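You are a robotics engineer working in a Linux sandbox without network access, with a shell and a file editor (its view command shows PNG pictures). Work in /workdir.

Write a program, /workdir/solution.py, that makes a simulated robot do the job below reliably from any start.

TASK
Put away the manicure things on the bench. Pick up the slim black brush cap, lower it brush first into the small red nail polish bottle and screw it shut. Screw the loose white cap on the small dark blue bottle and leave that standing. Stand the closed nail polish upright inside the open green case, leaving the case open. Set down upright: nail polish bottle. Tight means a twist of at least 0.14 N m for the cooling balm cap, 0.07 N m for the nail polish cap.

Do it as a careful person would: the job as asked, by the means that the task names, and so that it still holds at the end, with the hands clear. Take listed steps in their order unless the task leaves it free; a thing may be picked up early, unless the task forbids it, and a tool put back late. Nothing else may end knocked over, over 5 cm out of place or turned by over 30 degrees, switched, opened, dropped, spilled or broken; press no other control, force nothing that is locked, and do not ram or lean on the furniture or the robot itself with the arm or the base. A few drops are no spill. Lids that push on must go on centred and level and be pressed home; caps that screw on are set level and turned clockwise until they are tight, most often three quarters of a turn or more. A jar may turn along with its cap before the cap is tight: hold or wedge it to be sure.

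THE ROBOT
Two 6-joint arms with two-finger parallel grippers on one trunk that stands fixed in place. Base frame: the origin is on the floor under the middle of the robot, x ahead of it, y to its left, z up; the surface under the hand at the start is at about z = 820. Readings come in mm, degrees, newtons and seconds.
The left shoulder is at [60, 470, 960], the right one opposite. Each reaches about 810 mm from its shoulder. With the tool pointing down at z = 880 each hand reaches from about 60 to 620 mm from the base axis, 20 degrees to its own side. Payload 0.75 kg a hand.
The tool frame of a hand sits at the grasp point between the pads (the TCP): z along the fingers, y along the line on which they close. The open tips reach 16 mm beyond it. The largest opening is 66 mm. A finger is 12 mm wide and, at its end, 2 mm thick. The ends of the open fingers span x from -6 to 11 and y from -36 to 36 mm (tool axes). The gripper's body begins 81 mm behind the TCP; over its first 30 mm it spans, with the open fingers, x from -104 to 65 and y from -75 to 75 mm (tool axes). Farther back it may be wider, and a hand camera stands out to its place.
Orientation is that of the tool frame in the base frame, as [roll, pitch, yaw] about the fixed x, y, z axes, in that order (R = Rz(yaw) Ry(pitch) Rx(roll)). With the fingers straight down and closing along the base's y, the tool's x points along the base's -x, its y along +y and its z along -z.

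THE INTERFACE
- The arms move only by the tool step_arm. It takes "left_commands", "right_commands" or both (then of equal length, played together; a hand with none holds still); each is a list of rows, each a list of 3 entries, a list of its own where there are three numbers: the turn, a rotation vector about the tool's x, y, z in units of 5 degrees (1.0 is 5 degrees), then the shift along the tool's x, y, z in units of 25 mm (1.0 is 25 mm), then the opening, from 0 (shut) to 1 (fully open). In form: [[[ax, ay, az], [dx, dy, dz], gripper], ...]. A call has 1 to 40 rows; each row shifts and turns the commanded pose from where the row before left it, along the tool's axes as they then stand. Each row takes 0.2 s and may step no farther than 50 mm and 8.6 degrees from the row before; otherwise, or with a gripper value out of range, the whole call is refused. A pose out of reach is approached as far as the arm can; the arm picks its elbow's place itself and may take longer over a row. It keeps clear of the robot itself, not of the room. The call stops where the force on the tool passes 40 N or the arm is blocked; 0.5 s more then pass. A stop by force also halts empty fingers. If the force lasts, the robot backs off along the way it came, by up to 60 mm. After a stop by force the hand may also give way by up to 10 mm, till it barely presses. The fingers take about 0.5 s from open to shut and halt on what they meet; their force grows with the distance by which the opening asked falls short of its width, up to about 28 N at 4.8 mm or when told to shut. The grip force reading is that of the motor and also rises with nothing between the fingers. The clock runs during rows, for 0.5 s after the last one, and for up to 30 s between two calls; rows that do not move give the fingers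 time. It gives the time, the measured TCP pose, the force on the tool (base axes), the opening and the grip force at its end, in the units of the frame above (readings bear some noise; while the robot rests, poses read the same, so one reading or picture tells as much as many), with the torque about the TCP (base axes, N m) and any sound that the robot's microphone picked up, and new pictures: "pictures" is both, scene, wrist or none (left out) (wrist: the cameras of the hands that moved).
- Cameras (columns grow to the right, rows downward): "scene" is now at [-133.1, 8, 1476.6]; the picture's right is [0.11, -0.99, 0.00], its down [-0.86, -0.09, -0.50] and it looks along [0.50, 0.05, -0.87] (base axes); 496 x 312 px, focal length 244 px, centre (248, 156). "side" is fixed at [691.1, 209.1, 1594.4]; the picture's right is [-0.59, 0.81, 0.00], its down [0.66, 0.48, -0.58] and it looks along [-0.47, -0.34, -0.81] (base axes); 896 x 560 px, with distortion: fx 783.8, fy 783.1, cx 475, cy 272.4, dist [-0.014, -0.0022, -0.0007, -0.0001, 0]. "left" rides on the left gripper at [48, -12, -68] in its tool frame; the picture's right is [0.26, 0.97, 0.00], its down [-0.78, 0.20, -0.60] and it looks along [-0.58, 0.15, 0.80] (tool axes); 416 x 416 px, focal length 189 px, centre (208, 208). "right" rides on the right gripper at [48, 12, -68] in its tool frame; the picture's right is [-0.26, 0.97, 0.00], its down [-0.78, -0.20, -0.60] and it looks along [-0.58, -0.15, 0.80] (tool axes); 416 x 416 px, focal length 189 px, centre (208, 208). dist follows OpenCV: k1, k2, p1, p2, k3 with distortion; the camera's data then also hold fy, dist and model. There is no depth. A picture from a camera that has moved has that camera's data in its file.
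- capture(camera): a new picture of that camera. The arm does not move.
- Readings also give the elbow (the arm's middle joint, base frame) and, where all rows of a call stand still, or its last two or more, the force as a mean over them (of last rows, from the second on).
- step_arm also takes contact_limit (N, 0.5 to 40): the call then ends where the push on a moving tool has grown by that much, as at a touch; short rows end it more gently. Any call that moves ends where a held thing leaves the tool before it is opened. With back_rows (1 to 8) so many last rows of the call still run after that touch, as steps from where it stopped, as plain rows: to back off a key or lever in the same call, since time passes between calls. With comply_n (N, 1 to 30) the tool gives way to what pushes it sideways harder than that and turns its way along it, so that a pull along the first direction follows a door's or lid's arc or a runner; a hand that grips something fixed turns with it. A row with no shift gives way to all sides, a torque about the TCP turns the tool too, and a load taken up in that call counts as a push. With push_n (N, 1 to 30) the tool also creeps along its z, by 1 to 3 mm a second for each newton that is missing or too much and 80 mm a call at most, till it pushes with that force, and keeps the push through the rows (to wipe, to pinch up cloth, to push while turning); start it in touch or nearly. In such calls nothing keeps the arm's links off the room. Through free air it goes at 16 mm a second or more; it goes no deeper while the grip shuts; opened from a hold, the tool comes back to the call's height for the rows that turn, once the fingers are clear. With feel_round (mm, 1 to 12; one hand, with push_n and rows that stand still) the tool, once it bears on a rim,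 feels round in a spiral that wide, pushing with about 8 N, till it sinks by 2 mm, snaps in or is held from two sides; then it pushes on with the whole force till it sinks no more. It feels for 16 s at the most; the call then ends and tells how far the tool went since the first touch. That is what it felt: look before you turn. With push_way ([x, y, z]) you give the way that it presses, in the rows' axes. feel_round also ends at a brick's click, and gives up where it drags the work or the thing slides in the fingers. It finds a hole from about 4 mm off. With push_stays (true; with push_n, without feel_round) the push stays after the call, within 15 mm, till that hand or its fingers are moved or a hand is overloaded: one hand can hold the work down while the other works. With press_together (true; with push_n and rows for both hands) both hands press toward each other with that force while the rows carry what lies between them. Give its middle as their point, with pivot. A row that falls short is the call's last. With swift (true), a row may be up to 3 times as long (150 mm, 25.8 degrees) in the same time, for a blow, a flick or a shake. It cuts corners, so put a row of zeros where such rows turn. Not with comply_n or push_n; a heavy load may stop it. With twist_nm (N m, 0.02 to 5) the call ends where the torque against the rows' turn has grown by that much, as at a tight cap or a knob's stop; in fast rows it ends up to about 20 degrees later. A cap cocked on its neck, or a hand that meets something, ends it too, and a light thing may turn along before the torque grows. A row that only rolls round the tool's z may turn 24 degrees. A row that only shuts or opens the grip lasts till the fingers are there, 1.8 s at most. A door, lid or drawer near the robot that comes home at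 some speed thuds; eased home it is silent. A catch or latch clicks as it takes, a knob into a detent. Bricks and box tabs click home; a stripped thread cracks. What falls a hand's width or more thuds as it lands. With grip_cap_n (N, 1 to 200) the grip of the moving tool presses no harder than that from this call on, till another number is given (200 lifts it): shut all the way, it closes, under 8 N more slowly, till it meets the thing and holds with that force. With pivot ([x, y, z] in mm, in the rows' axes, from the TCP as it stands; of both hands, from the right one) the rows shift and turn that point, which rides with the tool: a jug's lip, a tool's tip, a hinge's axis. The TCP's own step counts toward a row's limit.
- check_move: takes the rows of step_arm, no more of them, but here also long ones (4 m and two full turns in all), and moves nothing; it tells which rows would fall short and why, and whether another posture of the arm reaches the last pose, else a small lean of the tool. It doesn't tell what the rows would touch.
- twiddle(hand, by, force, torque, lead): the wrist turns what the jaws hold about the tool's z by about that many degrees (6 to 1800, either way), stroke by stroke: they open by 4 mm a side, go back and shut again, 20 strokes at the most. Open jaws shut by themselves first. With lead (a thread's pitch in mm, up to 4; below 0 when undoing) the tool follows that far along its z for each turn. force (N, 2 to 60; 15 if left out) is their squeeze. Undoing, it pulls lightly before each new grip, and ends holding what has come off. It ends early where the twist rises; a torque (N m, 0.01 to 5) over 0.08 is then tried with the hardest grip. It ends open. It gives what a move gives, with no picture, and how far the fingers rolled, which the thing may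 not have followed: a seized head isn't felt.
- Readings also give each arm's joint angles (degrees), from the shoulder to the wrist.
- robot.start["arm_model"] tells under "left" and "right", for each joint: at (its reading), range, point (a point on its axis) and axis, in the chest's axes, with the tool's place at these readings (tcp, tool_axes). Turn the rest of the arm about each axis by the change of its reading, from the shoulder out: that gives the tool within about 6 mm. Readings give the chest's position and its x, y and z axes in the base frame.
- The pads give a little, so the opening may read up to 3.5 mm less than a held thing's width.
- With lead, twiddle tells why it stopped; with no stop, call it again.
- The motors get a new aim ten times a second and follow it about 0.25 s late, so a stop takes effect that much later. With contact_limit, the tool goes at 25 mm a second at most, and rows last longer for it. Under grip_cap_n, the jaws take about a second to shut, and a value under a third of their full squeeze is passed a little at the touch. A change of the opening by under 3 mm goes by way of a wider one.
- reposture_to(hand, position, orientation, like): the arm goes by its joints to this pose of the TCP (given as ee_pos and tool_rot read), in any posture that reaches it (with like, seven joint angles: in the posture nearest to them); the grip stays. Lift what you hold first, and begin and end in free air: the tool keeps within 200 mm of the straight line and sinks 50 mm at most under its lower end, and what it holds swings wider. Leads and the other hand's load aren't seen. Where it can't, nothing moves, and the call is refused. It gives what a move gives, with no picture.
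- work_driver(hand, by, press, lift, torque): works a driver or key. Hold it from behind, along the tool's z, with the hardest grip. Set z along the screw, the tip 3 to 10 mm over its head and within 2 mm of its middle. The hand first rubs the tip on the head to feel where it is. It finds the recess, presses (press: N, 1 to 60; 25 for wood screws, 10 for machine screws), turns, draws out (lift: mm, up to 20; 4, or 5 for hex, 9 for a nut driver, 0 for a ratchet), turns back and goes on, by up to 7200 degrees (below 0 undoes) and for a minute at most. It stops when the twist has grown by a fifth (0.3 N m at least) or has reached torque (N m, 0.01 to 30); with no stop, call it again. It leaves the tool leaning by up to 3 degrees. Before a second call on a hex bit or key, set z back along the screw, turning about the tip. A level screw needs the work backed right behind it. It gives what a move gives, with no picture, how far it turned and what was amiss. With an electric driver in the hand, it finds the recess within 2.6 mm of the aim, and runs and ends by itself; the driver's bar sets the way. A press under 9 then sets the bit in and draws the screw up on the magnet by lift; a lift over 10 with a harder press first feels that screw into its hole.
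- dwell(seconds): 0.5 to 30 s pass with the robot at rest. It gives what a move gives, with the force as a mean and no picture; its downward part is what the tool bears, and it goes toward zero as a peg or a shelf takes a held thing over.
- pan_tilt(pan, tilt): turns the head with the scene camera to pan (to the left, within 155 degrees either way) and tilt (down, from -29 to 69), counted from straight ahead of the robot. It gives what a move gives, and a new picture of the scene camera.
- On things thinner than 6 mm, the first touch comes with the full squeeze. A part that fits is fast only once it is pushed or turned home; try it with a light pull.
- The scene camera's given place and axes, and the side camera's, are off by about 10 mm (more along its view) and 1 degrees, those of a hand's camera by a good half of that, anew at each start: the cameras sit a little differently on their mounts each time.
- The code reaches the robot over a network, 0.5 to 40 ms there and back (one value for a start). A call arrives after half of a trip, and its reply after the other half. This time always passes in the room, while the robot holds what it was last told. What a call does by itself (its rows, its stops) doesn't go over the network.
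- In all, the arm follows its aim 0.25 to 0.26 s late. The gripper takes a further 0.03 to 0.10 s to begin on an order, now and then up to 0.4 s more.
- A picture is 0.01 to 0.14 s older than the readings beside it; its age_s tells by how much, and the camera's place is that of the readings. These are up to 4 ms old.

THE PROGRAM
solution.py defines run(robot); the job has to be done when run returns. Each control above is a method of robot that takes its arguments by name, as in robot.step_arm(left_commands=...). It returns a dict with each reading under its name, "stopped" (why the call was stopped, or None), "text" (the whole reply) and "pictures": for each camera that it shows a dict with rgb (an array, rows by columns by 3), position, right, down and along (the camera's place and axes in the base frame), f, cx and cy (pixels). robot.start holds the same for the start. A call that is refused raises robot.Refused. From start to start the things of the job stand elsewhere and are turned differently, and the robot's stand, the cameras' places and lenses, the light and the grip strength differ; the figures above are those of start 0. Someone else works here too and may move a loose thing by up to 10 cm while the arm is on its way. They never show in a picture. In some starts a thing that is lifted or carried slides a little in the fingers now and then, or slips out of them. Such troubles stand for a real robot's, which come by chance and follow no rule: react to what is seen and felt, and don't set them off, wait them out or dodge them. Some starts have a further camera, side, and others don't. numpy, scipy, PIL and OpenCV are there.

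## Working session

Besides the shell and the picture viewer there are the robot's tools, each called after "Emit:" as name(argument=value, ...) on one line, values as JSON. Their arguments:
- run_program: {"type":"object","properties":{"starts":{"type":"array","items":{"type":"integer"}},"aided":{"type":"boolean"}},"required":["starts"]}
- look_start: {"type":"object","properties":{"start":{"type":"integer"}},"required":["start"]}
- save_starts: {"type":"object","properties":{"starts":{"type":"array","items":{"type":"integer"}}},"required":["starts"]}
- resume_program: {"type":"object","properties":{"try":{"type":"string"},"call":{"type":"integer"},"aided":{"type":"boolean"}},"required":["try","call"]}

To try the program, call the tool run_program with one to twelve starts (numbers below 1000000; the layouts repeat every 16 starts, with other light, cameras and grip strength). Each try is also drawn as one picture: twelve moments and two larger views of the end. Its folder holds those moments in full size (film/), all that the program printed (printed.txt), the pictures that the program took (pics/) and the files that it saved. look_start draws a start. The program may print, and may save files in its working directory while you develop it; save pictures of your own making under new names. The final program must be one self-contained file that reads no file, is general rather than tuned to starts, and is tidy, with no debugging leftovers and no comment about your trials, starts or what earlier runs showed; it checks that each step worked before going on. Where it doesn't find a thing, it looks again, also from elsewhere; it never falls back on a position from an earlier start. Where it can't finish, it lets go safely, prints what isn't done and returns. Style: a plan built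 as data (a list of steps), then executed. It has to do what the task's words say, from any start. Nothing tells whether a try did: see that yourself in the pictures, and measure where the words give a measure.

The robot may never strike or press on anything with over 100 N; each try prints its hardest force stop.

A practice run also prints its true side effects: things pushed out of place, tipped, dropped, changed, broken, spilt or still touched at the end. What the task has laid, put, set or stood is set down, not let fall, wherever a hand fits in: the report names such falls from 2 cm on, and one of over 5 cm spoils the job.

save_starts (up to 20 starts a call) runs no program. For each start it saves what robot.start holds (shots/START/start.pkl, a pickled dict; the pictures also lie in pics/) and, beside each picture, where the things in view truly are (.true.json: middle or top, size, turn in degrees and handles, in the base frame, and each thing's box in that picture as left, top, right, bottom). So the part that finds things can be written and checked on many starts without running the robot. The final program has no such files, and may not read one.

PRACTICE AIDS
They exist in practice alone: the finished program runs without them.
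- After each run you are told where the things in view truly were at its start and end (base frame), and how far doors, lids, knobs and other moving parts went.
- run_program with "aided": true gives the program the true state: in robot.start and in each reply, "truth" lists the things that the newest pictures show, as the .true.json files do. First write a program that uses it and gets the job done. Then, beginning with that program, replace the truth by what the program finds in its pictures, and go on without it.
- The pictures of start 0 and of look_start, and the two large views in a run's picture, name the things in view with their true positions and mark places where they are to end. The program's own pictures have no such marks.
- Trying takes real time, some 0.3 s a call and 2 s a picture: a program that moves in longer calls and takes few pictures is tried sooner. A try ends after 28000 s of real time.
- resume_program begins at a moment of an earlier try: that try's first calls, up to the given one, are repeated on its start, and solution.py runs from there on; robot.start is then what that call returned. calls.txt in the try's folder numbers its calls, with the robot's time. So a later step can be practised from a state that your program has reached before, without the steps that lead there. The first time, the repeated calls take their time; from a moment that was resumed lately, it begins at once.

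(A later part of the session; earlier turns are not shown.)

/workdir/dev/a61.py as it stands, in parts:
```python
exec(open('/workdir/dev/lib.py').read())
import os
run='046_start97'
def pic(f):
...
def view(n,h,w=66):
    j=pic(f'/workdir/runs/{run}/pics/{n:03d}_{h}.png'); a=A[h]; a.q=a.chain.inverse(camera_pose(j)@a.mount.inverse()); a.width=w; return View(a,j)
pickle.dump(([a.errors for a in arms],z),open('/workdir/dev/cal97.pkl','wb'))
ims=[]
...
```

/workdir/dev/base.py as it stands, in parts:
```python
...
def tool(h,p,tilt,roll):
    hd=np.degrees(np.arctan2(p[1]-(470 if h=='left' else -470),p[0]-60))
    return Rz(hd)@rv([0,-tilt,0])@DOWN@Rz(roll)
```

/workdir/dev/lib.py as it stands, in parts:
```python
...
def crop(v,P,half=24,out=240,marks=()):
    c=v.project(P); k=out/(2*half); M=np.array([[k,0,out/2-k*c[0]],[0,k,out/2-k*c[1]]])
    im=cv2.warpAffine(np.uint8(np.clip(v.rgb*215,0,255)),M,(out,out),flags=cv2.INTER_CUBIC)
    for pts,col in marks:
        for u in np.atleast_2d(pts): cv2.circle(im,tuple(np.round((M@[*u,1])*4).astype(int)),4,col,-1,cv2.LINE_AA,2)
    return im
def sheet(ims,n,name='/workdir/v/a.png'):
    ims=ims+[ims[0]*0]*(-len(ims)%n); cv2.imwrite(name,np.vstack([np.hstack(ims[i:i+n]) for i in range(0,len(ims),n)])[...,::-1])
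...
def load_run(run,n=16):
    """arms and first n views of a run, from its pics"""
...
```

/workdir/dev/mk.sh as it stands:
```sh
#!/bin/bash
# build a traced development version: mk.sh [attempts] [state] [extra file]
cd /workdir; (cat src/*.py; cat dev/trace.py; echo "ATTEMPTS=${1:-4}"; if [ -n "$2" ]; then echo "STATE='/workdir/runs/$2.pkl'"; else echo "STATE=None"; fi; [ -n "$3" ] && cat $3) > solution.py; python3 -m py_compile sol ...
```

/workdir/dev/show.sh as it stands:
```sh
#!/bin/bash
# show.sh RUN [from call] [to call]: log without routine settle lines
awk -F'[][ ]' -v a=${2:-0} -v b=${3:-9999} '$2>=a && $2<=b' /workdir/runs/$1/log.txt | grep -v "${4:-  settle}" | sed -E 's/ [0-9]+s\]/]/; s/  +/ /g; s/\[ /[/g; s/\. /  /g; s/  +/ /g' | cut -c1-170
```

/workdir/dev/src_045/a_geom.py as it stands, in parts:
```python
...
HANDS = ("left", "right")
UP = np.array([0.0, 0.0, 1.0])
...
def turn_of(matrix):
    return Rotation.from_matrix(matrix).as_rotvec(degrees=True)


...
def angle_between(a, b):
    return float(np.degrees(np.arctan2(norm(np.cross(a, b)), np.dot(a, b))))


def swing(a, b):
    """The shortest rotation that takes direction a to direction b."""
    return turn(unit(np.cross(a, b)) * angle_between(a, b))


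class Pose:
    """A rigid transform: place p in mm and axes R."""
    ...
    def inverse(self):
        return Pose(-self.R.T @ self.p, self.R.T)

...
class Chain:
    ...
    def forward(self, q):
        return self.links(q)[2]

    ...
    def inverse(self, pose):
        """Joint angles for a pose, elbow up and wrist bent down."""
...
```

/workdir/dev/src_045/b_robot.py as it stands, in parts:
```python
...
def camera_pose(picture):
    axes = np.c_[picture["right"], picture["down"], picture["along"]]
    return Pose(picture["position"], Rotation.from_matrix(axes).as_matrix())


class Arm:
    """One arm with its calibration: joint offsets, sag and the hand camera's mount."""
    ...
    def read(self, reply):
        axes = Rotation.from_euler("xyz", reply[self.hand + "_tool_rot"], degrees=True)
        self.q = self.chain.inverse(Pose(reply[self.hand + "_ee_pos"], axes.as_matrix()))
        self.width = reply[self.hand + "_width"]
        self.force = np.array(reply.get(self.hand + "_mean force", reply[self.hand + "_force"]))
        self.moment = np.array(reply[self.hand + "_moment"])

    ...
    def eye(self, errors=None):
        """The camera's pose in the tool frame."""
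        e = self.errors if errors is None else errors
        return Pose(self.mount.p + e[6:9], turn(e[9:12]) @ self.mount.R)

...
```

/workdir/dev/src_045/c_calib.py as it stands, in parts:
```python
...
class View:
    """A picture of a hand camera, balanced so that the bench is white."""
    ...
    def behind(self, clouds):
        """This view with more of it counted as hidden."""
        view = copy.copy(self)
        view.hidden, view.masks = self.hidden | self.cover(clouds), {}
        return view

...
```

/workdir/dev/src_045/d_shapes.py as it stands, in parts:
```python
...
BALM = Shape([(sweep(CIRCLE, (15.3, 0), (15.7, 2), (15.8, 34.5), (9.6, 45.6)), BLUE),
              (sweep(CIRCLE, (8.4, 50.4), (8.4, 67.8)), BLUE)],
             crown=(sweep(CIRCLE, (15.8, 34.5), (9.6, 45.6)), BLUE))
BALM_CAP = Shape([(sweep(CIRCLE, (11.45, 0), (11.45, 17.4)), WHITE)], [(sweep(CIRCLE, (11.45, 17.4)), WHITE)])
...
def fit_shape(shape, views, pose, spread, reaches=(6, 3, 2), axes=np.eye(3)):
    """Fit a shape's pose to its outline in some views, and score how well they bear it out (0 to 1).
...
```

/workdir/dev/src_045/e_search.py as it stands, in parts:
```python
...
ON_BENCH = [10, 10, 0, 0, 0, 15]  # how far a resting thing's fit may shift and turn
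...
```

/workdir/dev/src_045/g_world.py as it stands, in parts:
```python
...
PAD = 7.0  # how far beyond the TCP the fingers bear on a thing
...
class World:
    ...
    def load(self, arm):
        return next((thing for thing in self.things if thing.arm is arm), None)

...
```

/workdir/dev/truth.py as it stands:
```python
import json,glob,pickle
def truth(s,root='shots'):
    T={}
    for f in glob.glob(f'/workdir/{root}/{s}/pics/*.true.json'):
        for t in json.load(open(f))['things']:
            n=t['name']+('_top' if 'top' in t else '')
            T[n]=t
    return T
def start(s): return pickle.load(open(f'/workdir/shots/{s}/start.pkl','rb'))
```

View /workdir/v/a.png

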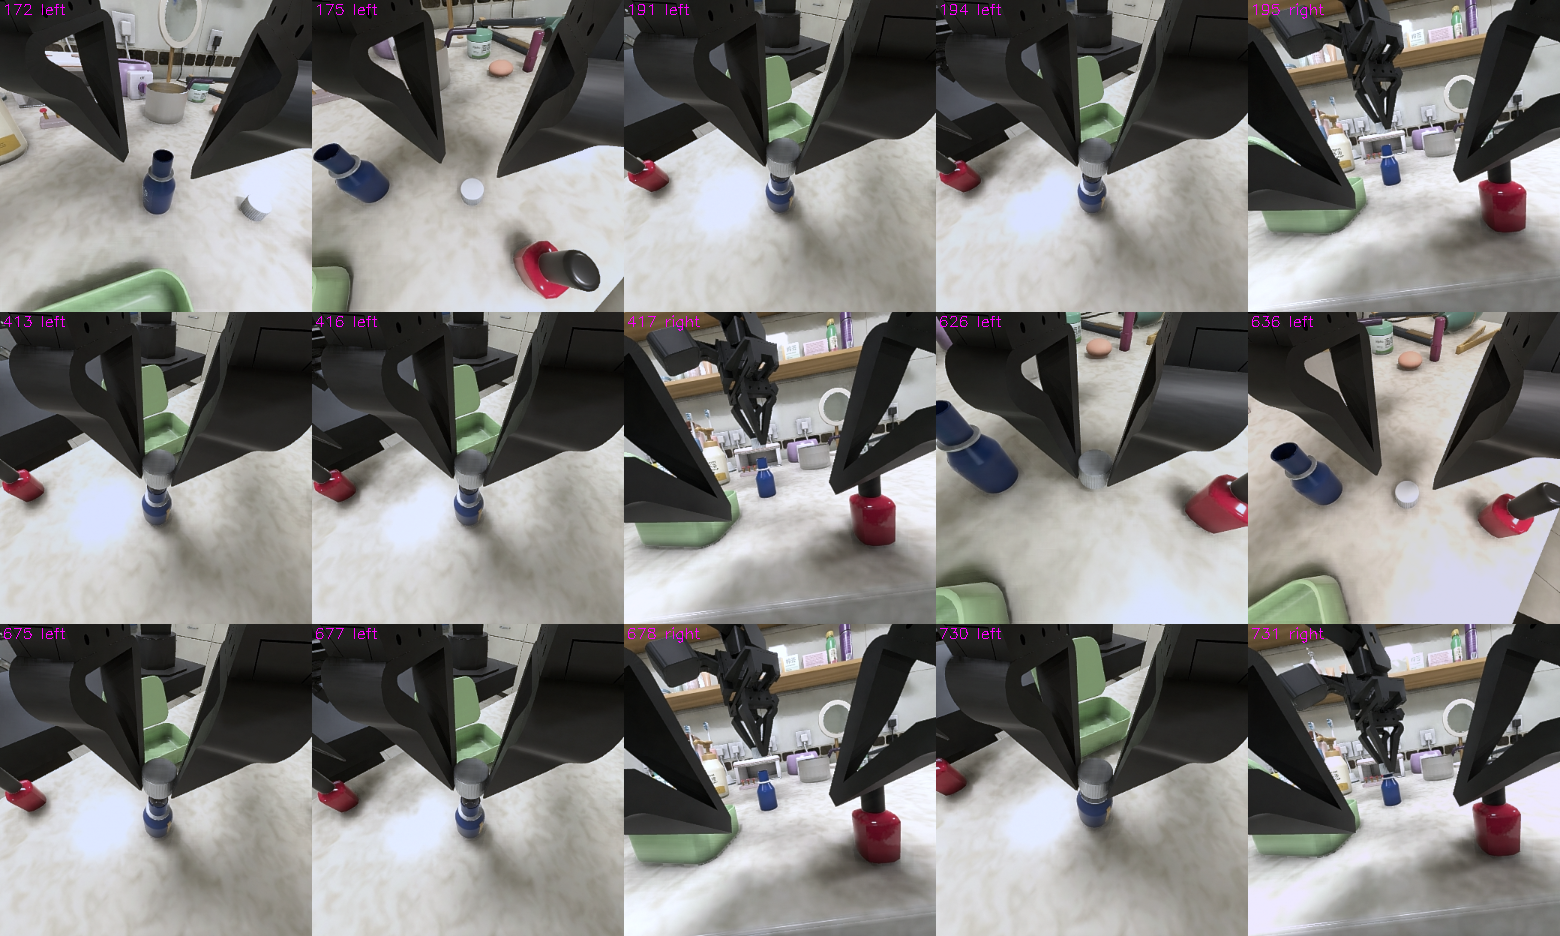

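```bash
cd /workdir; cat > dev/a62.py <<'EOF'
exec(open('/workdir/dev/lib.py').read())
run='046_start97'
def pic(f):
    j=json.load(open(f[:-4]+'.json')); j['rgb']=cv2.imread(f)[...,::-1]; return j
arms,V=load_run(run,1); E,z=pickle.load(open('/workdir/dev/cal97.pkl','rb'))
for a,e in zip(arms,E): a.errors=e
A={a.hand:a for a in arms}
def view(n,h,w=66):
    j=pic(f'/workdir/runs/{run}/pics/{n:03d}_{h}.png'); a=A[h]; a.q=a.chain.inverse(camera_pose(j)@a.mount.inverse()); a.width=w; return View(a,j)
ims=[]
for n in [194,202,205,209,218,223,230,235,246,256,272,301,362,394,416,452,529,677,683,689,698,709,720,730]:
    l=view(n,'left',21); r=view(n+1,'right')
    cap0=Pose(l.tool(UP*(PAD+11)),swing(UP,-l.tool.R[:,2]))
    cl=[cap0(BALM_CAP.points)]
    b,sb=fit_shape(BALM,[l.behind(cl)],Pose([449,88,z]),ON_BENCH,(9,6,3,2))
    b2,sb2=fit_shape(BALM,[r.behind(cl)],b,[3,3,3,0,0,0],(9,6,3,2))
    c,sc=fit_shape(BALM_CAP,[l],cap0,[3,0.7,5,1,5,3],(7,4,2),l.tool.R)
    print(n,'bottle',b.p[:2],'%.2f'%sb,'watch',b2.p-b.p,'%.2f'%sb2,'cap inhand',l.tool.inverse()(c.p),'%.2f tilt %.1f'%(sc,angle_between(c.R[:,2],UP)),'rel',(c.p-b(UP*67.8))@l.tool.R)
    P=b(UP*72)
    for v,hf in((l,36),(r,22)):
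        im=crop(v,P,hf,200)[::-1,::-1].copy(); cv2.putText(im,str(n),(2,14),0,.5,(255,0,255),1); ims.append(im)
sheet(ims,8)
EOF
python3 dev/a62.py
```

```text
194 bottle [446.27  90.99] 0.56 watch [ 2.12  0.87 -0.13] 0.99 cap inhand [ 0.11 -0.11 20.09] 0.78 tilt 2.6 rel [  0.26  -2.4  -21.15]
202 bottle [451.35  87.09] 0.25 watch [-2.2   4.83 -0.31] 0.97 cap inhand [ 0.31 -0.24 19.7 ] 0.90 tilt 2.8 rel [-5.9   1.23 -2.89]
205 bottle [449.68  87.8 ] 0.19 watch [-0.75  4.2  -0.24] 0.99 cap inhand [ 0.29 -0.24 19.72] 0.91 tilt 2.8 rel [-4.5   0.14 -2.66]
209 bottle [452.5   86.84] 0.38 watch [-3.42  5.15 -0.14] 0.99 cap inhand [ 0.33 -0.24 19.7 ] 0.91 tilt 2.8 rel [-6.94  1.5  -2.81]
218 bottle [445.43  91.81] 0.85 watch [2.82 0.02 0.13] 1.00 cap inhand [ 0.19 -0.16 19.86] 0.95 tilt 3.2 rel [ 0.73 -1.85 -9.07]
223 bottle [447.29  89.42] 0.26 watch [ 1.66  2.57 -0.06] 1.00 cap inhand [ 0.33 -0.3  19.67] 0.89 tilt 3.6 rel [-1.78 -1.41 -1.09]
230 bottle [447.05  89.49] 0.31 watch [ 1.42  2.13 -0.06] 1.00 cap inhand [ 0.25 -0.23 19.74] 0.93 tilt 2.7 rel [-2.3  -0.88 -2.66]
235 bottle [448.59  88.36] 0.21 watch [ 0.27  3.42 -0.16] 1.00 cap inhand [ 0.35 -0.29 19.62] 0.90 tilt 2.9 rel [-3.73 -0.53 -1.09]
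246 bottle [445.7  91.7] 0.88 watch [ 2.43 -0.33  0.32] 1.00 cap inhand [ 0.99  0.3  18.65] 0.76 tilt 3.1 rel [  0.03  -0.81 -10.44]
256 bottle [446.06  91.38] 0.60 watch [2.75 0.1  0.08] 1.00 cap inhand [ 0.28 -0.3  19.7 ] 0.91 tilt 3.4 rel [ 1.05 -1.49 -2.52]
272 bottle [452.16  86.48] 0.46 watch [-2.7   4.88  0.24] 0.94 cap inhand [ 0.13 -0.2  19.86] 0.93 tilt 3.1 rel [-7.64  2.2  -4.79]
301 bottle [447.1   89.61] 0.51 watch [1.53 0.97 0.46] 0.95 cap inhand [ 0.16 -0.23 19.8 ] 0.96 tilt 3.2 rel [ 0.22 -0.99 -4.91]
362 bottle [447.   89.7] 0.88 watch [2.07 0.   0.55] 0.91 cap inhand [ 0.04 -0.23 19.93] 0.94 tilt 3.0 rel [ 2.83 -1.02 -3.67]
394 bottle [447.55  89.74] 0.77 watch [ 2.53 -0.14  0.26] 1.00 cap inhand [ 0.1  -0.23 19.78] 0.89 tilt 2.7 rel [ 1.48 -2.67 -0.75]
416 bottle [447.53  89.44] 0.88 watch [ 3.01 -0.16 -0.21] 0.99 cap inhand [ 0.48 -0.   19.04] 0.78 tilt 1.1 rel [  0.72  -1.36 -18.36]
452 bottle [448.21  88.68] 0.83 watch [3.14 0.29 0.14] 1.00 cap inhand [ 0.06 -0.26 19.69] 0.94 tilt 1.5 rel [ 0.47 -1.6  -2.33]
529 bottle [449.6   88.08] 0.82 watch [ 2.45 -0.26  0.01] 0.93 cap inhand [ 0.04 -0.35 19.56] 0.90 tilt 1.1 rel [ 1.19 -0.58 -4.18]
677 bottle [450.55  86.79] 0.90 watch [ 2.84 -0.19 -0.03] 0.99 cap inhand [-0.07 -0.11 16.5 ] 0.78 tilt 1.9 rel [ -0.08  -0.06 -22.57]
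683 bottle [450.75  86.82] 0.82 watch [ 3.65 -0.07 -0.18] 1.00 cap inhand [ 0.12 -0.13 16.18] 0.93 tilt 2.6 rel [ 0.9  -0.99 -2.19]
689 bottle [450.65  86.89] 0.75 watch [ 3.42 -0.08 -0.07] 1.00 cap inhand [ 0.11 -0.14 16.19] 0.91 tilt 2.6 rel [ 0.91 -0.88 -2.28]
698 bottle [450.82  86.82] 0.85 watch [ 3.33 -0.25 -0.2 ] 0.99 cap inhand [ 0.27 -0.24 16.  ] 0.93 tilt 3.2 rel [-0.11 -1.32 -9.15]
709 bottle [450.85  86.72] 0.89 watch [3.09 0.07 0.06] 1.00 cap inhand [ 0.2  -0.14 16.08] 0.99 tilt 3.6 rel [ 0.35 -1.23 -1.37]
720 bottle [450.65  86.56] 0.84 watch [3.25 0.08 0.05] 1.00 cap inhand [ 0.14 -0.16 16.13] 0.97 tilt 3.6 rel [ 0.48 -1.6  -2.  ]
730 bottle [453.86  84.55] 0.76 watch [ 3.9  -0.09 -0.08] 1.00 cap inhand [ 0.03  0.14 15.77] 0.93 tilt 2.5 rel [-1.11  0.71 10.84]
```

View /workdir/v/a.png

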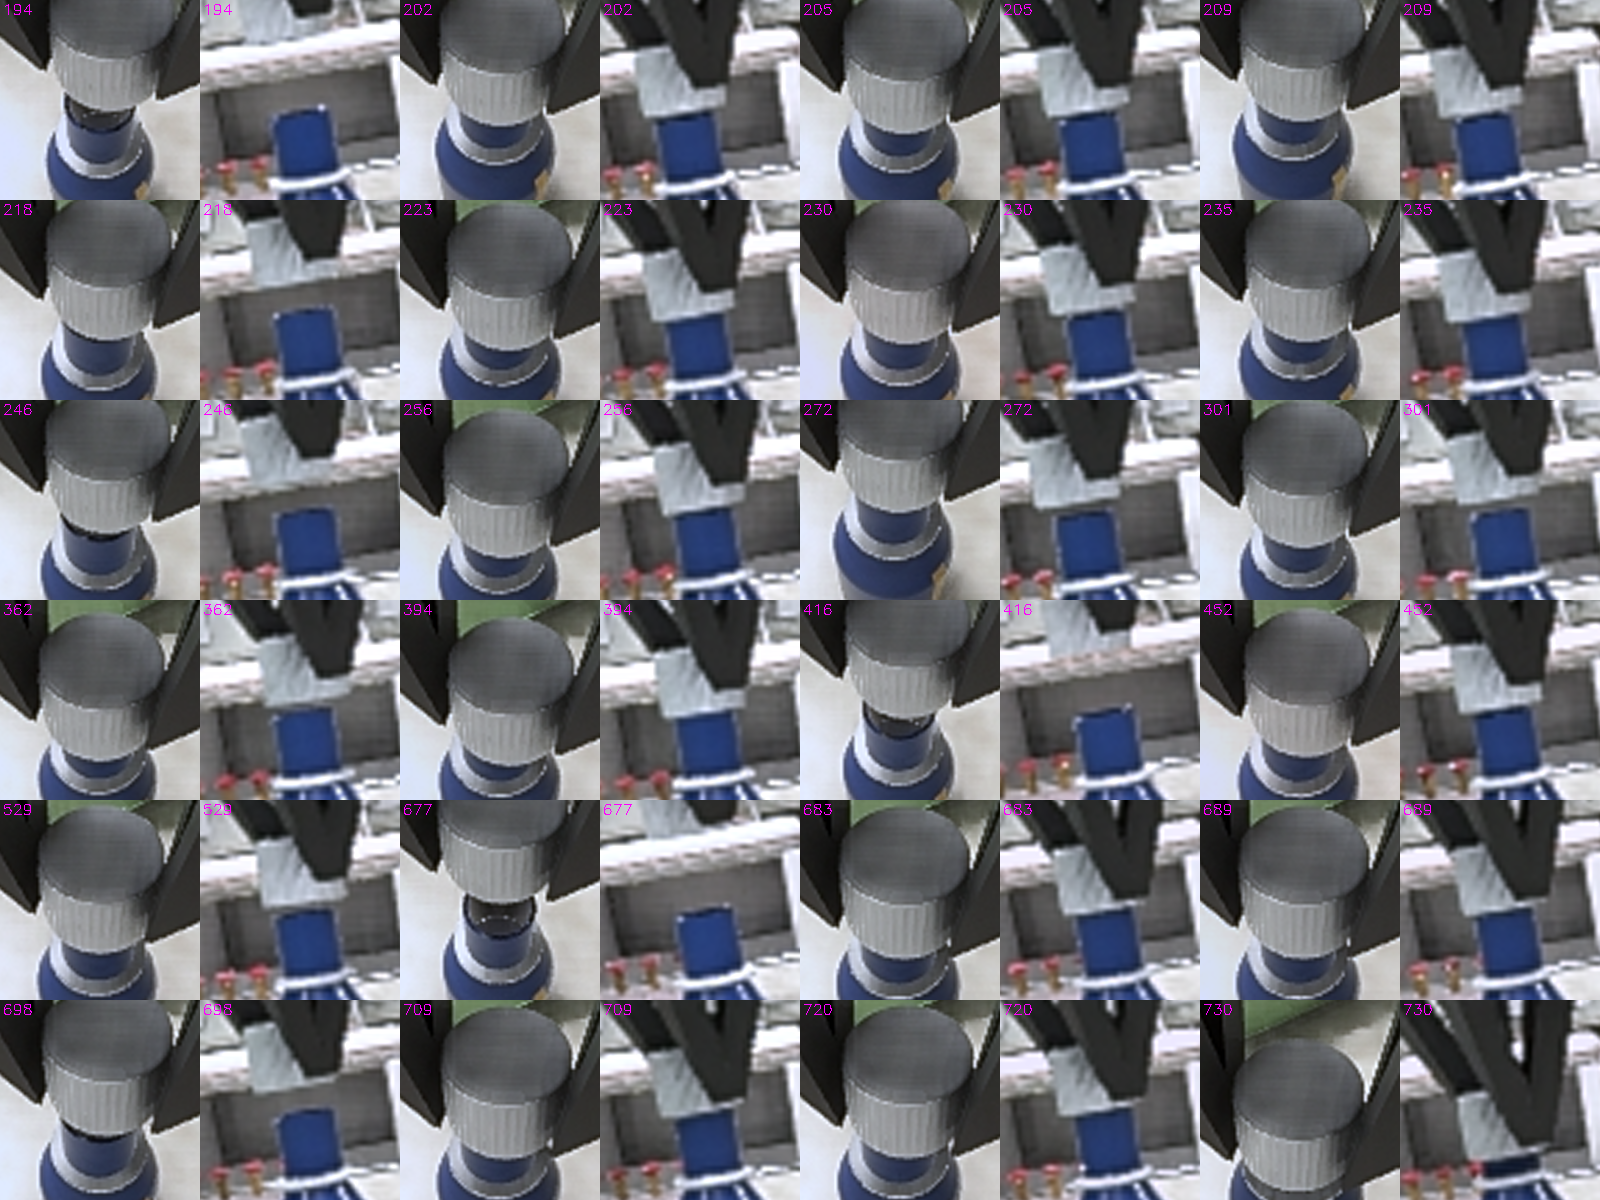

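```bash
cd /workdir; dev/mk.sh 20
```

```text
(no output)
```

Emit:
run_program(starts=[97], aided=true)

```text
start 97: the program ran to its end; ended at 461 s after 357 calls; force stops 0; side effects: none; picture: runs/047_start97/film.png
truly, at the start (base frame, mm): nail polish bottle middle [363.0, -170.0, 837.0], turned -97.0 degrees; cooling balm bottle middle [465.0, 43.0, 854.0], turned 151.0 degrees; travel soap case top [366.0, 170.0, 823.0], turned 77.0 degrees; travel soap case lid middle [315.0, 181.0, 887.0], turned to 120.0 degrees (shut 0.0, open 140.0); travel soap case middle [366.0, 170.0, 838.0], turned 77.0 degrees; cooling balm cap middle [390.0, 0.0, 829.0], turned -90.0 degrees; nail polish cap middle [450.0, -200.0, 850.0], turned -90.0 degrees; hand soap pump middle [604.0, 250.0, 975.0], slid to -0.0 (shut 0.0, open 12.0); hand soap bottle middle [615.0, 250.0, 886.0], turned -90.0 degrees; mouthwash cap middle [605.0, 370.0, 982.0], turned -90.0 degrees; mouthwash bottle middle [605.0, 370.0, 904.0], turned -90.0 degrees; lipstick cap middle [590.0, -270.0, 871.0], turned -90.0 degrees; makeup sponge middle [605.0, -200.0, 834.0]; lipstick middle [590.0, -270.0, 853.0], turned -90.0 degrees; nail tip stand middle [690.0, 155.0, 833.0], turned -90.0 degrees; middle bench drawer middle [510.0, 149.0, 669.0], slid to 0.0 (shut 0.0, open 400.0)
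truly, at the end (base frame, mm): nail polish bottle middle [370.0, 170.0, 841.0], turned -81.0 degrees; cooling balm bottle middle [465.0, 42.0, 854.0], turned -22.0 degrees; travel soap case top [366.0, 170.0, 823.0], turned 77.0 degrees; travel soap case lid middle [316.0, 181.0, 887.0], turned to 120.1 degrees (shut 0.0, open 140.0); nail polish cap middle [370.0, 170.0, 862.0], turned -72.0 degrees; travel soap case middle [366.0, 170.0, 838.0], turned 77.0 degrees; mouthwash cap middle [605.0, 370.0, 982.0], turned -90.0 degrees; mouthwash bottle middle [605.0, 370.0, 904.0], turned -90.0 degrees; hand soap pump middle [604.0, 250.0, 975.0], slid to -0.0 (shut 0.0, open 12.0); towel tongs middle [572.0, -455.0, 828.0], turned -90.0 degrees; lipstick cap middle [590.0, -270.0, 871.0], turned -90.0 degrees; lipstick middle [590.0, -270.0, 853.0], turned -90.0 degrees; sprung arm of the tongs middle [599.0, -470.0, 828.0], turned to 12.0 degrees (shut 0.0, open 12.0); toothbrush middle [575.0, 534.0, 827.0], turned -86.0 degrees; hand soap bottle middle [615.0, 250.0, 886.0], turned -90.0 degrees; cooling balm cap middle [465.0, 42.0, 882.0], turned 84.0 degrees
truly, parts that move: travel soap case lid turns from 0 (shut) to 140 (open) degrees: 120 at the start, 120 to 120.1 on the way, 120.1 at the end; hand soap pump slides from 0 (shut) to 12 (open) mm: -0 at the start, -0 to -0 on the way, -0 at the end; middle bench drawer slides from 0 (shut) to 400 (open) mm: 0 at the start, 0 to 0 on the way, 0 at the end; sprung arm of the tongs turns from 0 (shut) to 12 (open) degrees: 12 at the start, 12 to 12 on the way, 12 at the end; right bench drawer slides from 0 (shut) to 400 (open) mm: 0 at the start, 0 to 0 on the way, 0 at the end; toothbrush key slides from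 0 (shut) to 3 (open) mm: -0 at the start, -0 to -0 on the way, -0 at the end; wax warmer dial turns from 0 (shut) to 180 (open) degrees: 0 at the start, 0 to 0 on the way, 0 at the end
The job is done.
```

```bash
cd /workdir; dev/show.sh 047_start97 140 290 xxxx | cut -c1-150; grep -h "enter" runs/04[0-7]*/log.txt | grep " b " | wc -l
```

```text
[140] settle l [443.8 91.2 38.1] q6 2 F[-11 12 1.] w30.7 off [-0.2 -0 -0.5]
[145] lower True foot -0.0 l [443.8 91.3 26.6] q6 2 F[-2 1 -1.] w30.7
[146] grip l [444.5 91.8 26.6] q6 2 F[2 -2 1.] w48.8
[148] fit 0.94 blue bottle [445.6 90.7 0 ] tilt0.0 | err[0.7 -0.4 -0.1] tilt0 yaw151.0 
[148] == (from 124) make room for the blue bottle rel 351 241
[148] plan white cap left lean0 q6 -77 h11 18.0 0.5s
[149] travel l [388.6 -0 83.1] q6 -76 F[-0 1 4.] w40.9 off [1.8 -0.1 5.1] 0.1s
[150] fit 0.94 white cap [387.4 0.4 0 ] tilt0.0 | err[0.5 0.3 -0.3] tilt0 yaw-90.0 
[151] settle l [388.4 -0.1 83 ] q6 -76 F[-3 5 2.] w40.9 off [1 -0.5 5 ]
[152] settle l [386.4 -0.5 26 ] q6 -77 F[5 -6 5.] w40.9 off [-1 -0.9 -1 ]
[155] settle l [387.4 0 17.8] q6 -77 F[5 -6 5.] w40.9 off [0 -0.4 -0.2]
[156] grip l [387.3 0.4 17.1] q6 -77 F[-2 1 5.] w21.9
[159] settle l [387.1 1.6 44.4] q6 -77 F[-4 7 -7.] w21.5 off [-0.1 1.2 -0.7]
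[161] travel l [445.8 89.8 109.8] q6 168 F[21 -20 3.] w21.5 off [0.3 -1 2.9] 0.3s
[162] fit 0.90 blue bottle [446 90.7 0 ] tilt0.0 | err[1.2 -0.4 -0.1] tilt0 yaw151.0 
[163] travel r [277.7 54.9 63 ] q6 92 F[-0 2 5.] w66.2 off [3.2 -1 -7 ] 0.0s
[165] fit 0.86 white cap [446.5 90.4 93.5] tilt0.4 inhand[-1.4 -0 -0.9] a0.0 w21.5 | err[0.7 0.4 0.2] tilt0 yaw166.0 
[165] fit 0.87 blue bottle [445.9 90.6 0 ] tilt0.0 | err[1.1 -0.5 -0.1] tilt0 yaw151.0 
[165] pair w [0.6 -0.6 -26.5] [1.4 -0.4]
[167] settle l [446 89.7 98.4] q6 167 F[16 -17 3.] w21.5 off [-0 -0.1 2.3]
[171] fit 0.84 white cap [447.7 90.2 72.3] tilt1.2 inhand[-1.4 -0 -1.7] a0.0 w21.5 | err[0.7 0.3 -0 ] tilt1 yaw166.0 
[171] fit 0.76 blue bottle [446.2 90.5 0 ] tilt0.0 | err[1.4 -0.6 -0.1] tilt0 yaw151.0 
[171] pair w [1 -1.2 -4.4] [1.9 -1.2]
[171] settle l [448.2 89.3 88.6] q6 167 F[14 -13 3.] w21.5 off [1.7 -0.6 -7.5]
[174] fit 0.84 white cap [447.7 90.3 72.3] tilt1.2 inhand[-1.4 -0 -1.7] a0.0 w21.5 | err[0.7 0.3 -0 ] tilt1 yaw166.0 
[174] fit 0.78 blue bottle [446.2 90.5 0 ] tilt0.0 | err[1.4 -0.6 -0.1] tilt0 yaw151.0 
[174] pair w [1 -1.2 -4.4] [1.9 -1.2]
[174] settle l [448.2 89.4 88.6] q6 167 F[-1 0 -1.] w21.5 off [1.7 -0.5 -7.6]
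[177] fit 0.83 white cap [447.7 90.3 72.3] tilt1.2 inhand[-1.4 -0 -1.7] a0.0 w21.5 | err[0.8 0.3 0 ] tilt1 yaw166.0 
[177] fit 0.76 blue bottle [446.3 90.5 0 ] tilt0.0 | err[1.4 -0.6 -0.1] tilt0 yaw151.0 
[177] pair w [1 -1.2 -4.6] [1.9 -1.2]
[177] settle l [448.2 89.4 88.7] q6 167 F[3 -3 0.] w21.5 off [1.7 -0.6 -7.4]
[188] enter False b (-0.4, 0, 0) at [-1.5 0.1 -11.3] l [445.5 91.2 95.3] q6 167 F[-16 15 -5.] w21.5
[190] fit 0.67 white cap [447.9 90 79.2] tilt1.9 inhand[0.1 -0 -1.7] a0.0 w21.5 | err[1.9 -0.9 -0.1] tilt1 yaw166.0 
[190] fit 0.87 blue bottle [446.3 90.4 0 ] tilt0.0 | err[1.5 0.3 -0.1] tilt0 yaw151.0 
[190] pair w [1.5 -0.9 -13.5] [-0.4 -1.4]
[190] settle l [447.5 90.5 95.5] q6 167 F[-16 15 -5.] w21.5 off [1.9 -1.5 1.6]
[195] fit 0.90 white cap [446.9 91.4 70.3] tilt2.4 inhand[-1.3 -0 -3.8] a0.0 w21.5 | err[0.8 -0.4 2 ] tilt2 yaw166.0 
[195] fit 0.80 blue bottle [446.3 90.1 0 ] tilt0.0 | err[1.5 -0 -0.1] tilt0 yaw151.0 
[195] pair w [-0.9 -1.2 -0.5] [-1.2 -1.9]
[196] settle l [444.7 92.3 93.5] q6 167 F[-14 14 -5.] w21.5 off [-1.4 2 -2.6]
[200] fit 0.85 white cap [447.8 90.8 70.6] tilt2.6 inhand[-1.4 -0 -1.7] a0.0 w21.5 | err[0.7 0.1 0.2] tilt2 yaw166.0 
[200] fit 0.80 blue bottle [446.3 90.4 0 ] tilt0.0 | err[1.5 0.3 -0.1] tilt0 yaw151.0 
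[200] pair w [0.5 -1.6 -2.7] [0.1 -2.2]
[200] settle l [448 90.2 86.9] q6 167 F[5 -5 7.] w21.5 off [2.2 -0.5 -9.2]
[203] fit 0.86 white cap [447.5 91.1 70.3] tilt2.5 inhand[-1.4 -0 -1.7] a0.0 w21.5 | err[1.4 0.3 -0 ] tilt2 yaw166.0 
[203] fit 0.89 blue bottle [446.3 90.4 0 ] tilt0.0 | err[1.5 0.3 -0.1] tilt0 yaw151.0 
[203] pair w [0.1 -1.5 -2.5] [-0.4 -1.4]
[203] settle l [447.7 90.5 86.6] q6 167 F[7 -6 3.] w21.5 off [1.9 -0.2 -9.5]
[211] enter True b (-1.2, 0, 0) at [-2.1 0.5 5.8] l [445.2 91 78.2] q6 167 F[2 -1 3.] w21.5
[213] settle l [446 90.3 77.7] q6 167 F[-19 16 -3.] w21.5 off [-0.6 0.7 -0.5]
[216] lower True foot 0.8 l [448.6 88.3 73.4] q6 167 F[-9 6 5.] w21.3
[218] == (from 148) put the white cap on the blue bottle rel 351 345
[219] grip l [447.8 89 69.4] q6 167 F[-5 4 2.] w40.5
[221] fit 0.92 blue bottle [450.6 87.4 0 ] tilt0.0 | err[0.8 0.4 -0.1] tilt0 yaw151.0 
[221] plan blue bottle left lean0 q6 167 h67 18.0 0.0s
[222] travel r [295.3 -372.5 206.9] q6 -3 F[10 5 3.] w66.2 off [5.3 7.5 6.9] 0.0s
[223] travel l [451.8 86.9 140.2] q6 167 F[-20 19 -7.] w40.5 off [1.2 -0.5 5.9] 0.0s
[224] fit 0.97 blue bottle [450.4 87.3 0 ] tilt0.0 | err[0.6 0.2 -0.1] tilt0 yaw151.0 
[225] settle l [451.4 87.4 137.7] q6 167 F[10 -11 6.] w40.5 off [1 0.2 3.4]
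[228] settle l [450 88 81.3] q6 167 F[-18 17 -4.] w40.5 off [-0.4 0.7 -2 ]
[235] settle l [450.4 87.4 74.2] q6 167 F[22 -21 2.] w40.5 off [-0 0.1 -0.1]
[236] grip l [450.7 87.6 74.3] q6 167 F[21 -20 1.] w21.7
[237] travel r [278.7 50.1 64 ] q6 92 F[-0 3 5.] w66.2 off [-0.3 -4.1 -6 ] 0.0s
[239] twist 333 l [453 79.7 70.8] q6 -166 F[3 -7 16.] w21.6 T 0.09
[242] settle l [450.9 82.8 79.4] q6 -166 F[0 0 -9.] w21.6 off [-2.2 3 -11.4]
[244] thread True [0.21, 0.66]
[244] == (from 218) screw the white cap on rel 351 231
[244] meeting [360.3 -15.7 930.2] 0.2s
[245] travel r [288.8 -379.2 198.8] q6 -5 F[10 5 2.] w66.2 off [-1.2 0.8 -1.2] 0.1s
[247] travel l [364.4 -15.6 110.3] q6 170 F[13 -13 -4.] w21.6 off [4.1 0.1 -0 ] 0.1s
[248] travel r [367.9 -97.2 119.4] q6 83 F[2 1 6.] w48.9 off [4 1.2 -1.5] 0.0s
[250] fit 0.44 blue bottle [362.4 -65.3 62.1] tilt46.0 inhand[-1.8 0.1 -4.1] a2.5 w21.6 | err[0.7 0.9 1.7] tilt44 yaw63.0 
[251] settle r [361.1 -97.4 119.2] q6 91 F[2 1 -7.] w48.9 off [-1.6 -0.6 -5.6]
[253] settle r [363.4 -61.1 89.7] q6 86 F[0 -1 4.] w48.9 off [0.4 0.3 1.5]
[259] settle r [363.1 -55.5 81.7] q6 89 F[-5 -5 1.] w48.9 off [0 -0.3 -0.1]
[260] grip r [362.9 -55.3 81.7] q6 89 F[-7 -7 1.] w30.7
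[275] tight True l [363.8 -15.1 114.2] q6 142 F[2 -4 -4.] w21.5 3 -4 3 25 13 27 30 32 39 27 42 41 40 55 57 [61.0, 174.0]
[276] grip r [362.7 -53.2 83.2] q6 89 F[-4 -2 2.] w49.0
[277] == (from 244) tighten the white cap rel 351 245
[278] travel r [289.9 -380.5 204.7] q6 -4 F[10 5 3.] w49.0 off [-0.1 -0.5 4.7] 0.0s
[279] travel l [444.9 67.8 98.2] q6 82 F[-11 12 -2.] w21.5 off [1.8 -0.8 0.4] 0.1s
[280] fit 0.90 blue bottle [447.1 64.7 28.8] tilt2.4 inhand[-0.7 -0 -1.2] a0.7 w21.5 | err[-0.4 -0.1 0.6] tilt3 yaw-22.0 
[282] settle l [443.6 71.7 81.2] q6 81 F[14 -15 3.] w21.5 off [-0.2 0.2 -0.6]
[287] lower True foot 1.5 l [444 72.3 71.2] q6 81 F[8 -7 2.] w21.5
[288] grip l [443.9 72.1 71.2] q6 81 F[0 -1 0.] w40.6
[290] fit 0.93 blue bottle [448.8 70.9 0 ] tilt0.0 | err[1 -0.1 -0.1] tilt0 yaw-22.0 
[290] plan blue bottle left lean12 q6 4 h64 18.0 1.4s
42
```

```bash
cd /workdir; sed -n 165,190p runs/047_start97/calls.txt | tr '\n' ';'; cat > dev/a63.py <<'EOF'
exec(open('/workdir/dev/lib.py').read())
for s in (0,6,10,12,14):
    L=pickle.load(open(f'/workdir/runs/003_start{s}/log.pkl','rb')); arms={h:Arm(h,L[0]['r']) for h in HANDS}
    for h in HANDS:
        D=[]
        for l in L[1:]:
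            if h in l['r']['pictures']:
                a=arms[h]; a.read(l['r']); t=a.chain.forward(a.q); t2=camera_pose(l['r']['pictures'][h])@a.mount.inverse()
                d=t.inverse()@t2; D.append(np.r_[d.p,turn_of(d.R)])
        D=np.array(D); print(s,h,len(D),D.mean(0),D.std(0))
EOF
python3 dev/a63.py; cat src/a_geom.py | sed -n 1,200p | grep -n "class Chain" -A75
```

```text
165 234.7 s capture;166 235.9 s step_arm;167 236.6 s step_arm;168 237.8 s step_arm;169 238.7 s step_arm;170 238.7 s capture;171 238.8 s capture;172 239.6 s step_arm;173 239.6 s capture;174 239.6 s capture;175 240.4 s step_arm;176 240.5 s capture;177 240.5 s capture;178 241.3 s step_arm;179 242.1 s step_arm;180 243.4 s step_arm;181 244.5 s step_arm;182 245.2 s step_arm;183 246.0 s step_arm;184 247.1 s step_arm;185 248.4 s step_arm;186 249.3 s step_arm;187 250.7 s step_arm;188 251.8 s step_arm;189 251.8 s capture;190 251.8 s capture;0 left 28 [-0.49 -0.36 -0.11  0.05  0.08 -0.01] [0.53 0.59 0.19 0.08 0.06 0.04]
0 right 20 [-0.19  0.36 -0.14  0.04 -0.07  0.07] [0.31 0.22 0.16 0.07 0.08 0.04]
6 left 28 [ 0.26 -0.3   0.08 -0.02  0.    0.03] [0.48 0.43 0.14 0.06 0.04 0.03]
6 right 20 [-0.9   0.25  0.07 -0.02 -0.06 -0.04] [0.31 0.23 0.14 0.04 0.06 0.04]
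10 left 28 [ 0.4  -0.13  0.01  0.01 -0.   -0.04] [0.47 0.34 0.14 0.04 0.04 0.03]
10 right 20 [-0.25 -0.1  -0.06 -0.05  0.02 -0.03] [0.31 0.26 0.17 0.05 0.03 0.03]
12 left 28 [ 0.27 -0.15 -0.33 -0.03 -0.02  0.04] [0.39 0.31 0.12 0.03 0.04 0.03]
12 right 20 [-0.08  0.26 -0.1  -0.01  0.05  0.  ] [0.25 0.19 0.14 0.04 0.04 0.04]
14 left 28 [ 0.19 -0.03  0.04 -0.02  0.04 -0.01] [0.62 0.48 0.3  0.04 0.03 0.03]
14 right 20 [-0.64 -0.08  0.15 -0.02 -0.05  0.  ] [0.34 0.32 0.21 0.04 0.03 0.03]
109:class Chain:
110-    """The six joints of one arm: waist, shoulder, elbow and a spherical wrist."""
111-
112-    def __init__(self, model, chest):
113-        used = [j for j, axis in enumerate(model["axis"]) if norm(axis) > 0.5]
114-        self.used = used
115-        points = np.array(model["point"])[used] + chest
116-        self.limits = np.array(model["range"])[used]
117-        self.shoulder = points[1]
118-        self.upper = norm(points[2] - points[1])
119-        self.fore = norm(points[4] - points[2])
120-        self.hand = norm(np.array(model["tcp"]) + chest - points[4])
121-        self.sense = np.sign(model["axis"][used[0]][2])
122-        rise = (points[2] - points[1])[2] / self.upper
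123-        ahead = np.cross(model["axis"][used[1]], UP) @ (points[2] - points[1])
124-        self.crook = np.sign(ahead) * np.degrees(np.arccos(rise)) - model["at"][used[1]]
125-
126-    def links(self, q):
127-        """The elbow's place, the wrist's place and the tool's pose at joint angles q."""
128-        s = self.sense
129-        R = yaw(s * q[0])
130-        elbow = self.shoulder + R @ turn([0, q[1] + self.crook, 0])[:, 2] * self.upper
131-        R = R @ turn([0, q[1] + q[2], 0])
132-        wrist = elbow + R[:, 2] * self.fore
133-        R = R @ yaw(s * q[3]) @ turn([0, q[4], 0]) @ yaw(s * q[5])
134-        return elbow, wrist, Pose(wrist + R[:, 2] * self.hand, R)
135-
136-    def forward(self, q):
137-        return self.links(q)[2]
138-
139-    def stretch(self, pose):
140-        """How far the wrist is from the arm's full stretch, in mm."""
141-        return self.upper + self.fore - norm(pose.p - pose.R[:, 2] * self.hand - self.shoulder)
142-
143-    def inverse(self, pose):
144-        """Joint angles for a pose, elbow up and wrist bent down."""
145-        d = pose.p - pose.R[:, 2] * self.hand - self.shoulder
146-        a, b, c = self.upper, self.fore, min(norm(d), self.upper + self.fore - 0.01)
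147-        heading = bearing(d)
148-        bend = np.degrees(np.arccos(np.clip((c * c - a * a - b * b) / (2 * a * b), -1, 1)))
149-        lean = angle_between(d, UP) - np.degrees(np.arcsin(b * np.sin(np.radians(bend)) / c))
150-        W = (yaw(heading) @ turn([0, lean + bend, 0])).T @ pose.R
151-        s = self.sense
152-        return np.array([s * heading, lean - self.crook, bend + self.crook,
153-                         s * bearing(W[:, 2]), angle_between(W[:, 2], UP),
154-                         s * bearing([-W[2, 0], W[2, 1]])])
```

```bash
cd /workdir; cat > dev/a64.py <<'EOF'
exec(open('/workdir/dev/lib.py').read())
for s in (0,6,10,12,14):
    L=pickle.load(open(f'/workdir/runs/003_start{s}/log.pkl','rb')); arms={h:Arm(h,L[0]['r']) for h in HANDS}
    for h in HANDS:
        A=[];y=[];A2=[];y2=[]
        for l in L:
            if h in l['r']['pictures']:
                a=arms[h]; a.read(l['r']); t=a.chain.forward(a.q); c=camera_pose(l['r']['pictures'][h])
                A.append(np.c_[np.eye(3),t.R]); y.append(c.p-t.p)
                A2.append(np.c_[np.eye(3),t.R]); y2.append(turn_of(c.R@(t.R@a.mount.R).T))
        A=np.vstack(A); y=np.concatenate(y); x=np.linalg.lstsq(A,y,rcond=None)[0]; r=(A@x-y).reshape(-1,3)
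        y2=np.concatenate(y2); x2=np.linalg.lstsq(A,y2,rcond=None)[0]; r2=(A@x2-y2).reshape(-1,3)
        print(s,h,'base',x[:3],'mount',x[3:],'res',r.std(0),'| rot',x2[:3],r2.std(0))
print([k for k in L[1]['r']], L[1]['r']['text'][:900])
EOF
python3 dev/a64.py
```

```text
0 left base [-1.18 -0.02  0.17] mount [ 47.58 -12.56 -67.8 ] res [0.13 0.12 0.14] | rot [ 0.14  0.03 -0.01] [0.03 0.03 0.03]
0 right base [ 0.15 -0.51  1.01] mount [ 47.58  12.59 -67.86] res [0.12 0.12 0.1 ] | rot [0.14 0.02 0.08] [0.02 0.03 0.03]
6 left base [ 0.32  0.9  -0.12] mount [ 47.5  -12.63 -67.92] res [0.17 0.14 0.15] | rot [ 0.05  0.08 -0.03] [0.03 0.03 0.03]
6 right base [-0.4   0.11  0.91] mount [ 47.57  12.56 -67.73] res [0.16 0.11 0.14] | rot [0.04 0.08 0.01] [0.03 0.02 0.03]
10 left base [ 0.67  0.63 -0.03] mount [ 47.44 -12.56 -67.95] res [0.15 0.09 0.12] | rot [-0.04 -0.01 -0.08] [0.03 0.03 0.03]
10 right base [-0.34  0.26  0.99] mount [ 47.65  12.62 -67.73] res [0.15 0.17 0.15] | rot [-0.03  0.01 -0.11] [0.03 0.02 0.03]
12 left base [ 0.21  0.68 -0.15] mount [ 49.72 -13.19 -66.32] res [0.11 0.11 0.12] | rot [0.04 0.01 0.06] [0.02 0.03 0.03]
12 right base [-0.32  0.05  0.53] mount [ 47.53  12.57 -68.01] res [0.13 0.11 0.12] | rot [0.04 0.04 0.09] [0.03 0.03 0.03]
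14 left base [1.2  0.21 0.28] mount [ 47.62 -12.54 -67.65] res [0.14 0.1  0.19] | rot [ 0.01 -0.01 -0.12] [0.03 0.03 0.03]
14 right base [-0.11  0.53  1.07] mount [ 47.63  12.61 -67.86] res [0.13 0.16 0.15] | rot [ 0.01  0.02 -0.07] [0.03 0.03 0.03]
['stopped', 'text', 'clock', 'left_ee_pos', 'left_tool_rot', 'left_force', 'left_mean force', 'left_moment', 'left_width', 'left_grasp_force', 'left_joint angles', 'left_elbow', 'right_ee_pos', 'right_tool_rot', 'right_force', 'right_mean force', 'right_moment', 'right_width', 'right_grasp_force', 'right_joint angles', 'right_elbow', "left joints allow a turn about the tool's z of", "right joints allow a turn about the tool's z of", 'chest position', 'chest axes', 'head pan, tilt', 'pictures'] clock: 2.0
left_ee_pos: [308.9, 73.4, 1032.8]
left_tool_rot: [179.9, 20.2, -179.8]
left_force: [-6.2, 15.2, -4.7]
left_mean force: [-6.72, 14.88, -4.25]
left_moment: [0.23, 0.22, 0.14]
left_width: 66.2
left_grasp_force: 0.2
left_joint angles: [65.6, 15.3, 0.0, 77.3, -18.7, 79.5, 68.0]
left_elbow: [117.9, 347.5, 1235.1]
right_ee_pos: [308.7, -318.7, 1028.8]
right_tool_rot: [-180.0, 19.2, 179.8]
right_force: [8.2, 9.2, 5.8]
right_mean force: [8.15, 8.53, 5.16]
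right_moment: [-0.19, 0.4, -0.12]
right_width: 65.7
right_grasp_force: 0.0
right_joint angles: [39.6, -22.3, 0.0, 120.5, -13.2, 67.4, 43.3]
right_elbow: [15.4, -507.0, 1261.1]
left joints allow a turn about the tool's z of: [240.0, -100.0]
right joints allow a turn about the tool's z of: [130.0, -210.0]
chest position: [-0.1, 0.0, 960.1]
chest axes: [[1.0, 0.0, 0.0], [0.0, 1.0, 0.0], [0.0, 0.0, 1.0]]
head pan, tilt: [10.6, 46.2]
```

```bash
cd /workdir; sed -n 1,108p src/a_geom.py; grep -n "View(" -r src dev/lib.py dev/trace.py; grep -n "\.mount\|view\.q\|v\.q" src/*.py
```

```text
"""Puts away the manicure things: closes the nail polish and the blue bottle, and stands the polish in its case.

The arms are first calibrated on pictures of the bench. Things are found and followed by fitting their
shapes to the hand cameras' pictures. PLAN, at the end of the file, lists the steps of the job.
"""
import collections
import contextlib
import copy
import itertools

import cv2
import numpy as np
from scipy.ndimage import map_coordinates
from scipy.spatial import cKDTree
from scipy.spatial.transform import Rotation

HANDS = ("left", "right")
UP = np.array([0.0, 0.0, 1.0])
DOWN = np.diag([-1.0, 1.0, -1.0])


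class Trouble(Exception):
    """A step did not work out."""


# ------------------------------------------------------------------ geometry

def turn(vector):
    """Rotation matrix of a rotation vector in degrees."""
    return cv2.Rodrigues(np.radians(np.asarray(vector, float)))[0]


def turn_of(matrix):
    return Rotation.from_matrix(matrix).as_rotvec(degrees=True)


def yaw(angle):
    return turn([0, 0, angle])


def norm(vector):
    return float(np.linalg.norm(vector))


def unit(vector):
    return np.asarray(vector, float) / (norm(vector) + 1e-12)


def wrap(angle, period=360.0):
    return (angle + period / 2) % period - period / 2


def bearing(vector):
    return float(np.degrees(np.arctan2(vector[1], vector[0])))


def angle_between(a, b):
    return float(np.degrees(np.arctan2(norm(np.cross(a, b)), np.dot(a, b))))


def swing(a, b):
    """The shortest rotation that takes direction a to direction b."""
    return turn(unit(np.cross(a, b)) * angle_between(a, b))


class Pose:
    """A rigid transform: place p in mm and axes R."""

    def __init__(self, p=(0, 0, 0), R=None):
        self.p = np.array(p, float)
        self.R = np.eye(3) if R is None else np.array(R, float)

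    def __matmul__(self, other):
        return Pose(self.p + self.R @ other.p, self.R @ other.R)

    def __call__(self, points):
        return np.asarray(points, float) @ self.R.T + self.p

    def inverse(self):
        return Pose(-self.R.T @ self.p, self.R.T)

    def shifted(self, shift):
        return Pose(self.p + shift, self.R)

    def backed(self, distance):
        return self.shifted(-distance * self.R[:, 2])

    def toward(self, other, part):
        return Pose(self.p + part * (other.p - self.p),
                    self.R @ turn(part * turn_of(self.R.T @ other.R)))


def least_squares(residuals, x, spread, rounds=4, scale=2.0, centre=None):
    """Robust Gauss-Newton fit with a Gaussian prior; gives the fit and its covariance."""
    x = np.array(x, float)
    spread = np.asarray(spread, float)
    centre = x.copy() if centre is None else centre
    for _ in range(rounds):
        r = residuals(x)
        J = np.stack([(residuals(x + 1e-3 * e) - r) / 1e-3 for e in np.eye(len(x))], 1)
        w = 1 / (1 + (r / scale) ** 2)
        H = J.T @ (J * w[:, None]) + np.diag(spread ** -2)
        x = x - np.linalg.solve(H, J.T @ (w * r) + (x - centre) / spread ** 2)
    return x, np.linalg.inv(H)


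# ---------------------------------------------------------------- kinematics

src/b_robot.py:217:        return View(arm, picture)
dev/lib.py:10:                arms[h].read(l['r']); v=View(arms[h],l['r']['pictures'][h]); v.tag=l['tag']; Vs.append(v)
dev/lib.py:44:        a.q=a.chain.inverse(cam@a.mount.inverse()); a.width=45 if k in(12,13) else 66; V.append(View(a,j))
src/b_robot.py:28:        self.mount = self.chain.forward(self.q).inverse() @ camera_pose(start["pictures"][hand])
src/b_robot.py:52:        return Pose(self.mount.p + e[6:9], turn(e[9:12]) @ self.mount.R)
src/b_robot.py:215:        arm.q = arm.chain.inverse(camera_pose(picture) @ arm.mount.inverse())
src/c_calib.py:204:            eye = Pose(arm.mount.p + shift, arm.mount.R)
src/c_calib.py:212:        outlines = [finger_outline(view, arm.mount) for view in views]
src/c_calib.py:258:            cameras = {v: v.arm.tool_at(v.q, errors[v.arm]) @ eyes[v.arm] for v in self.views}
```

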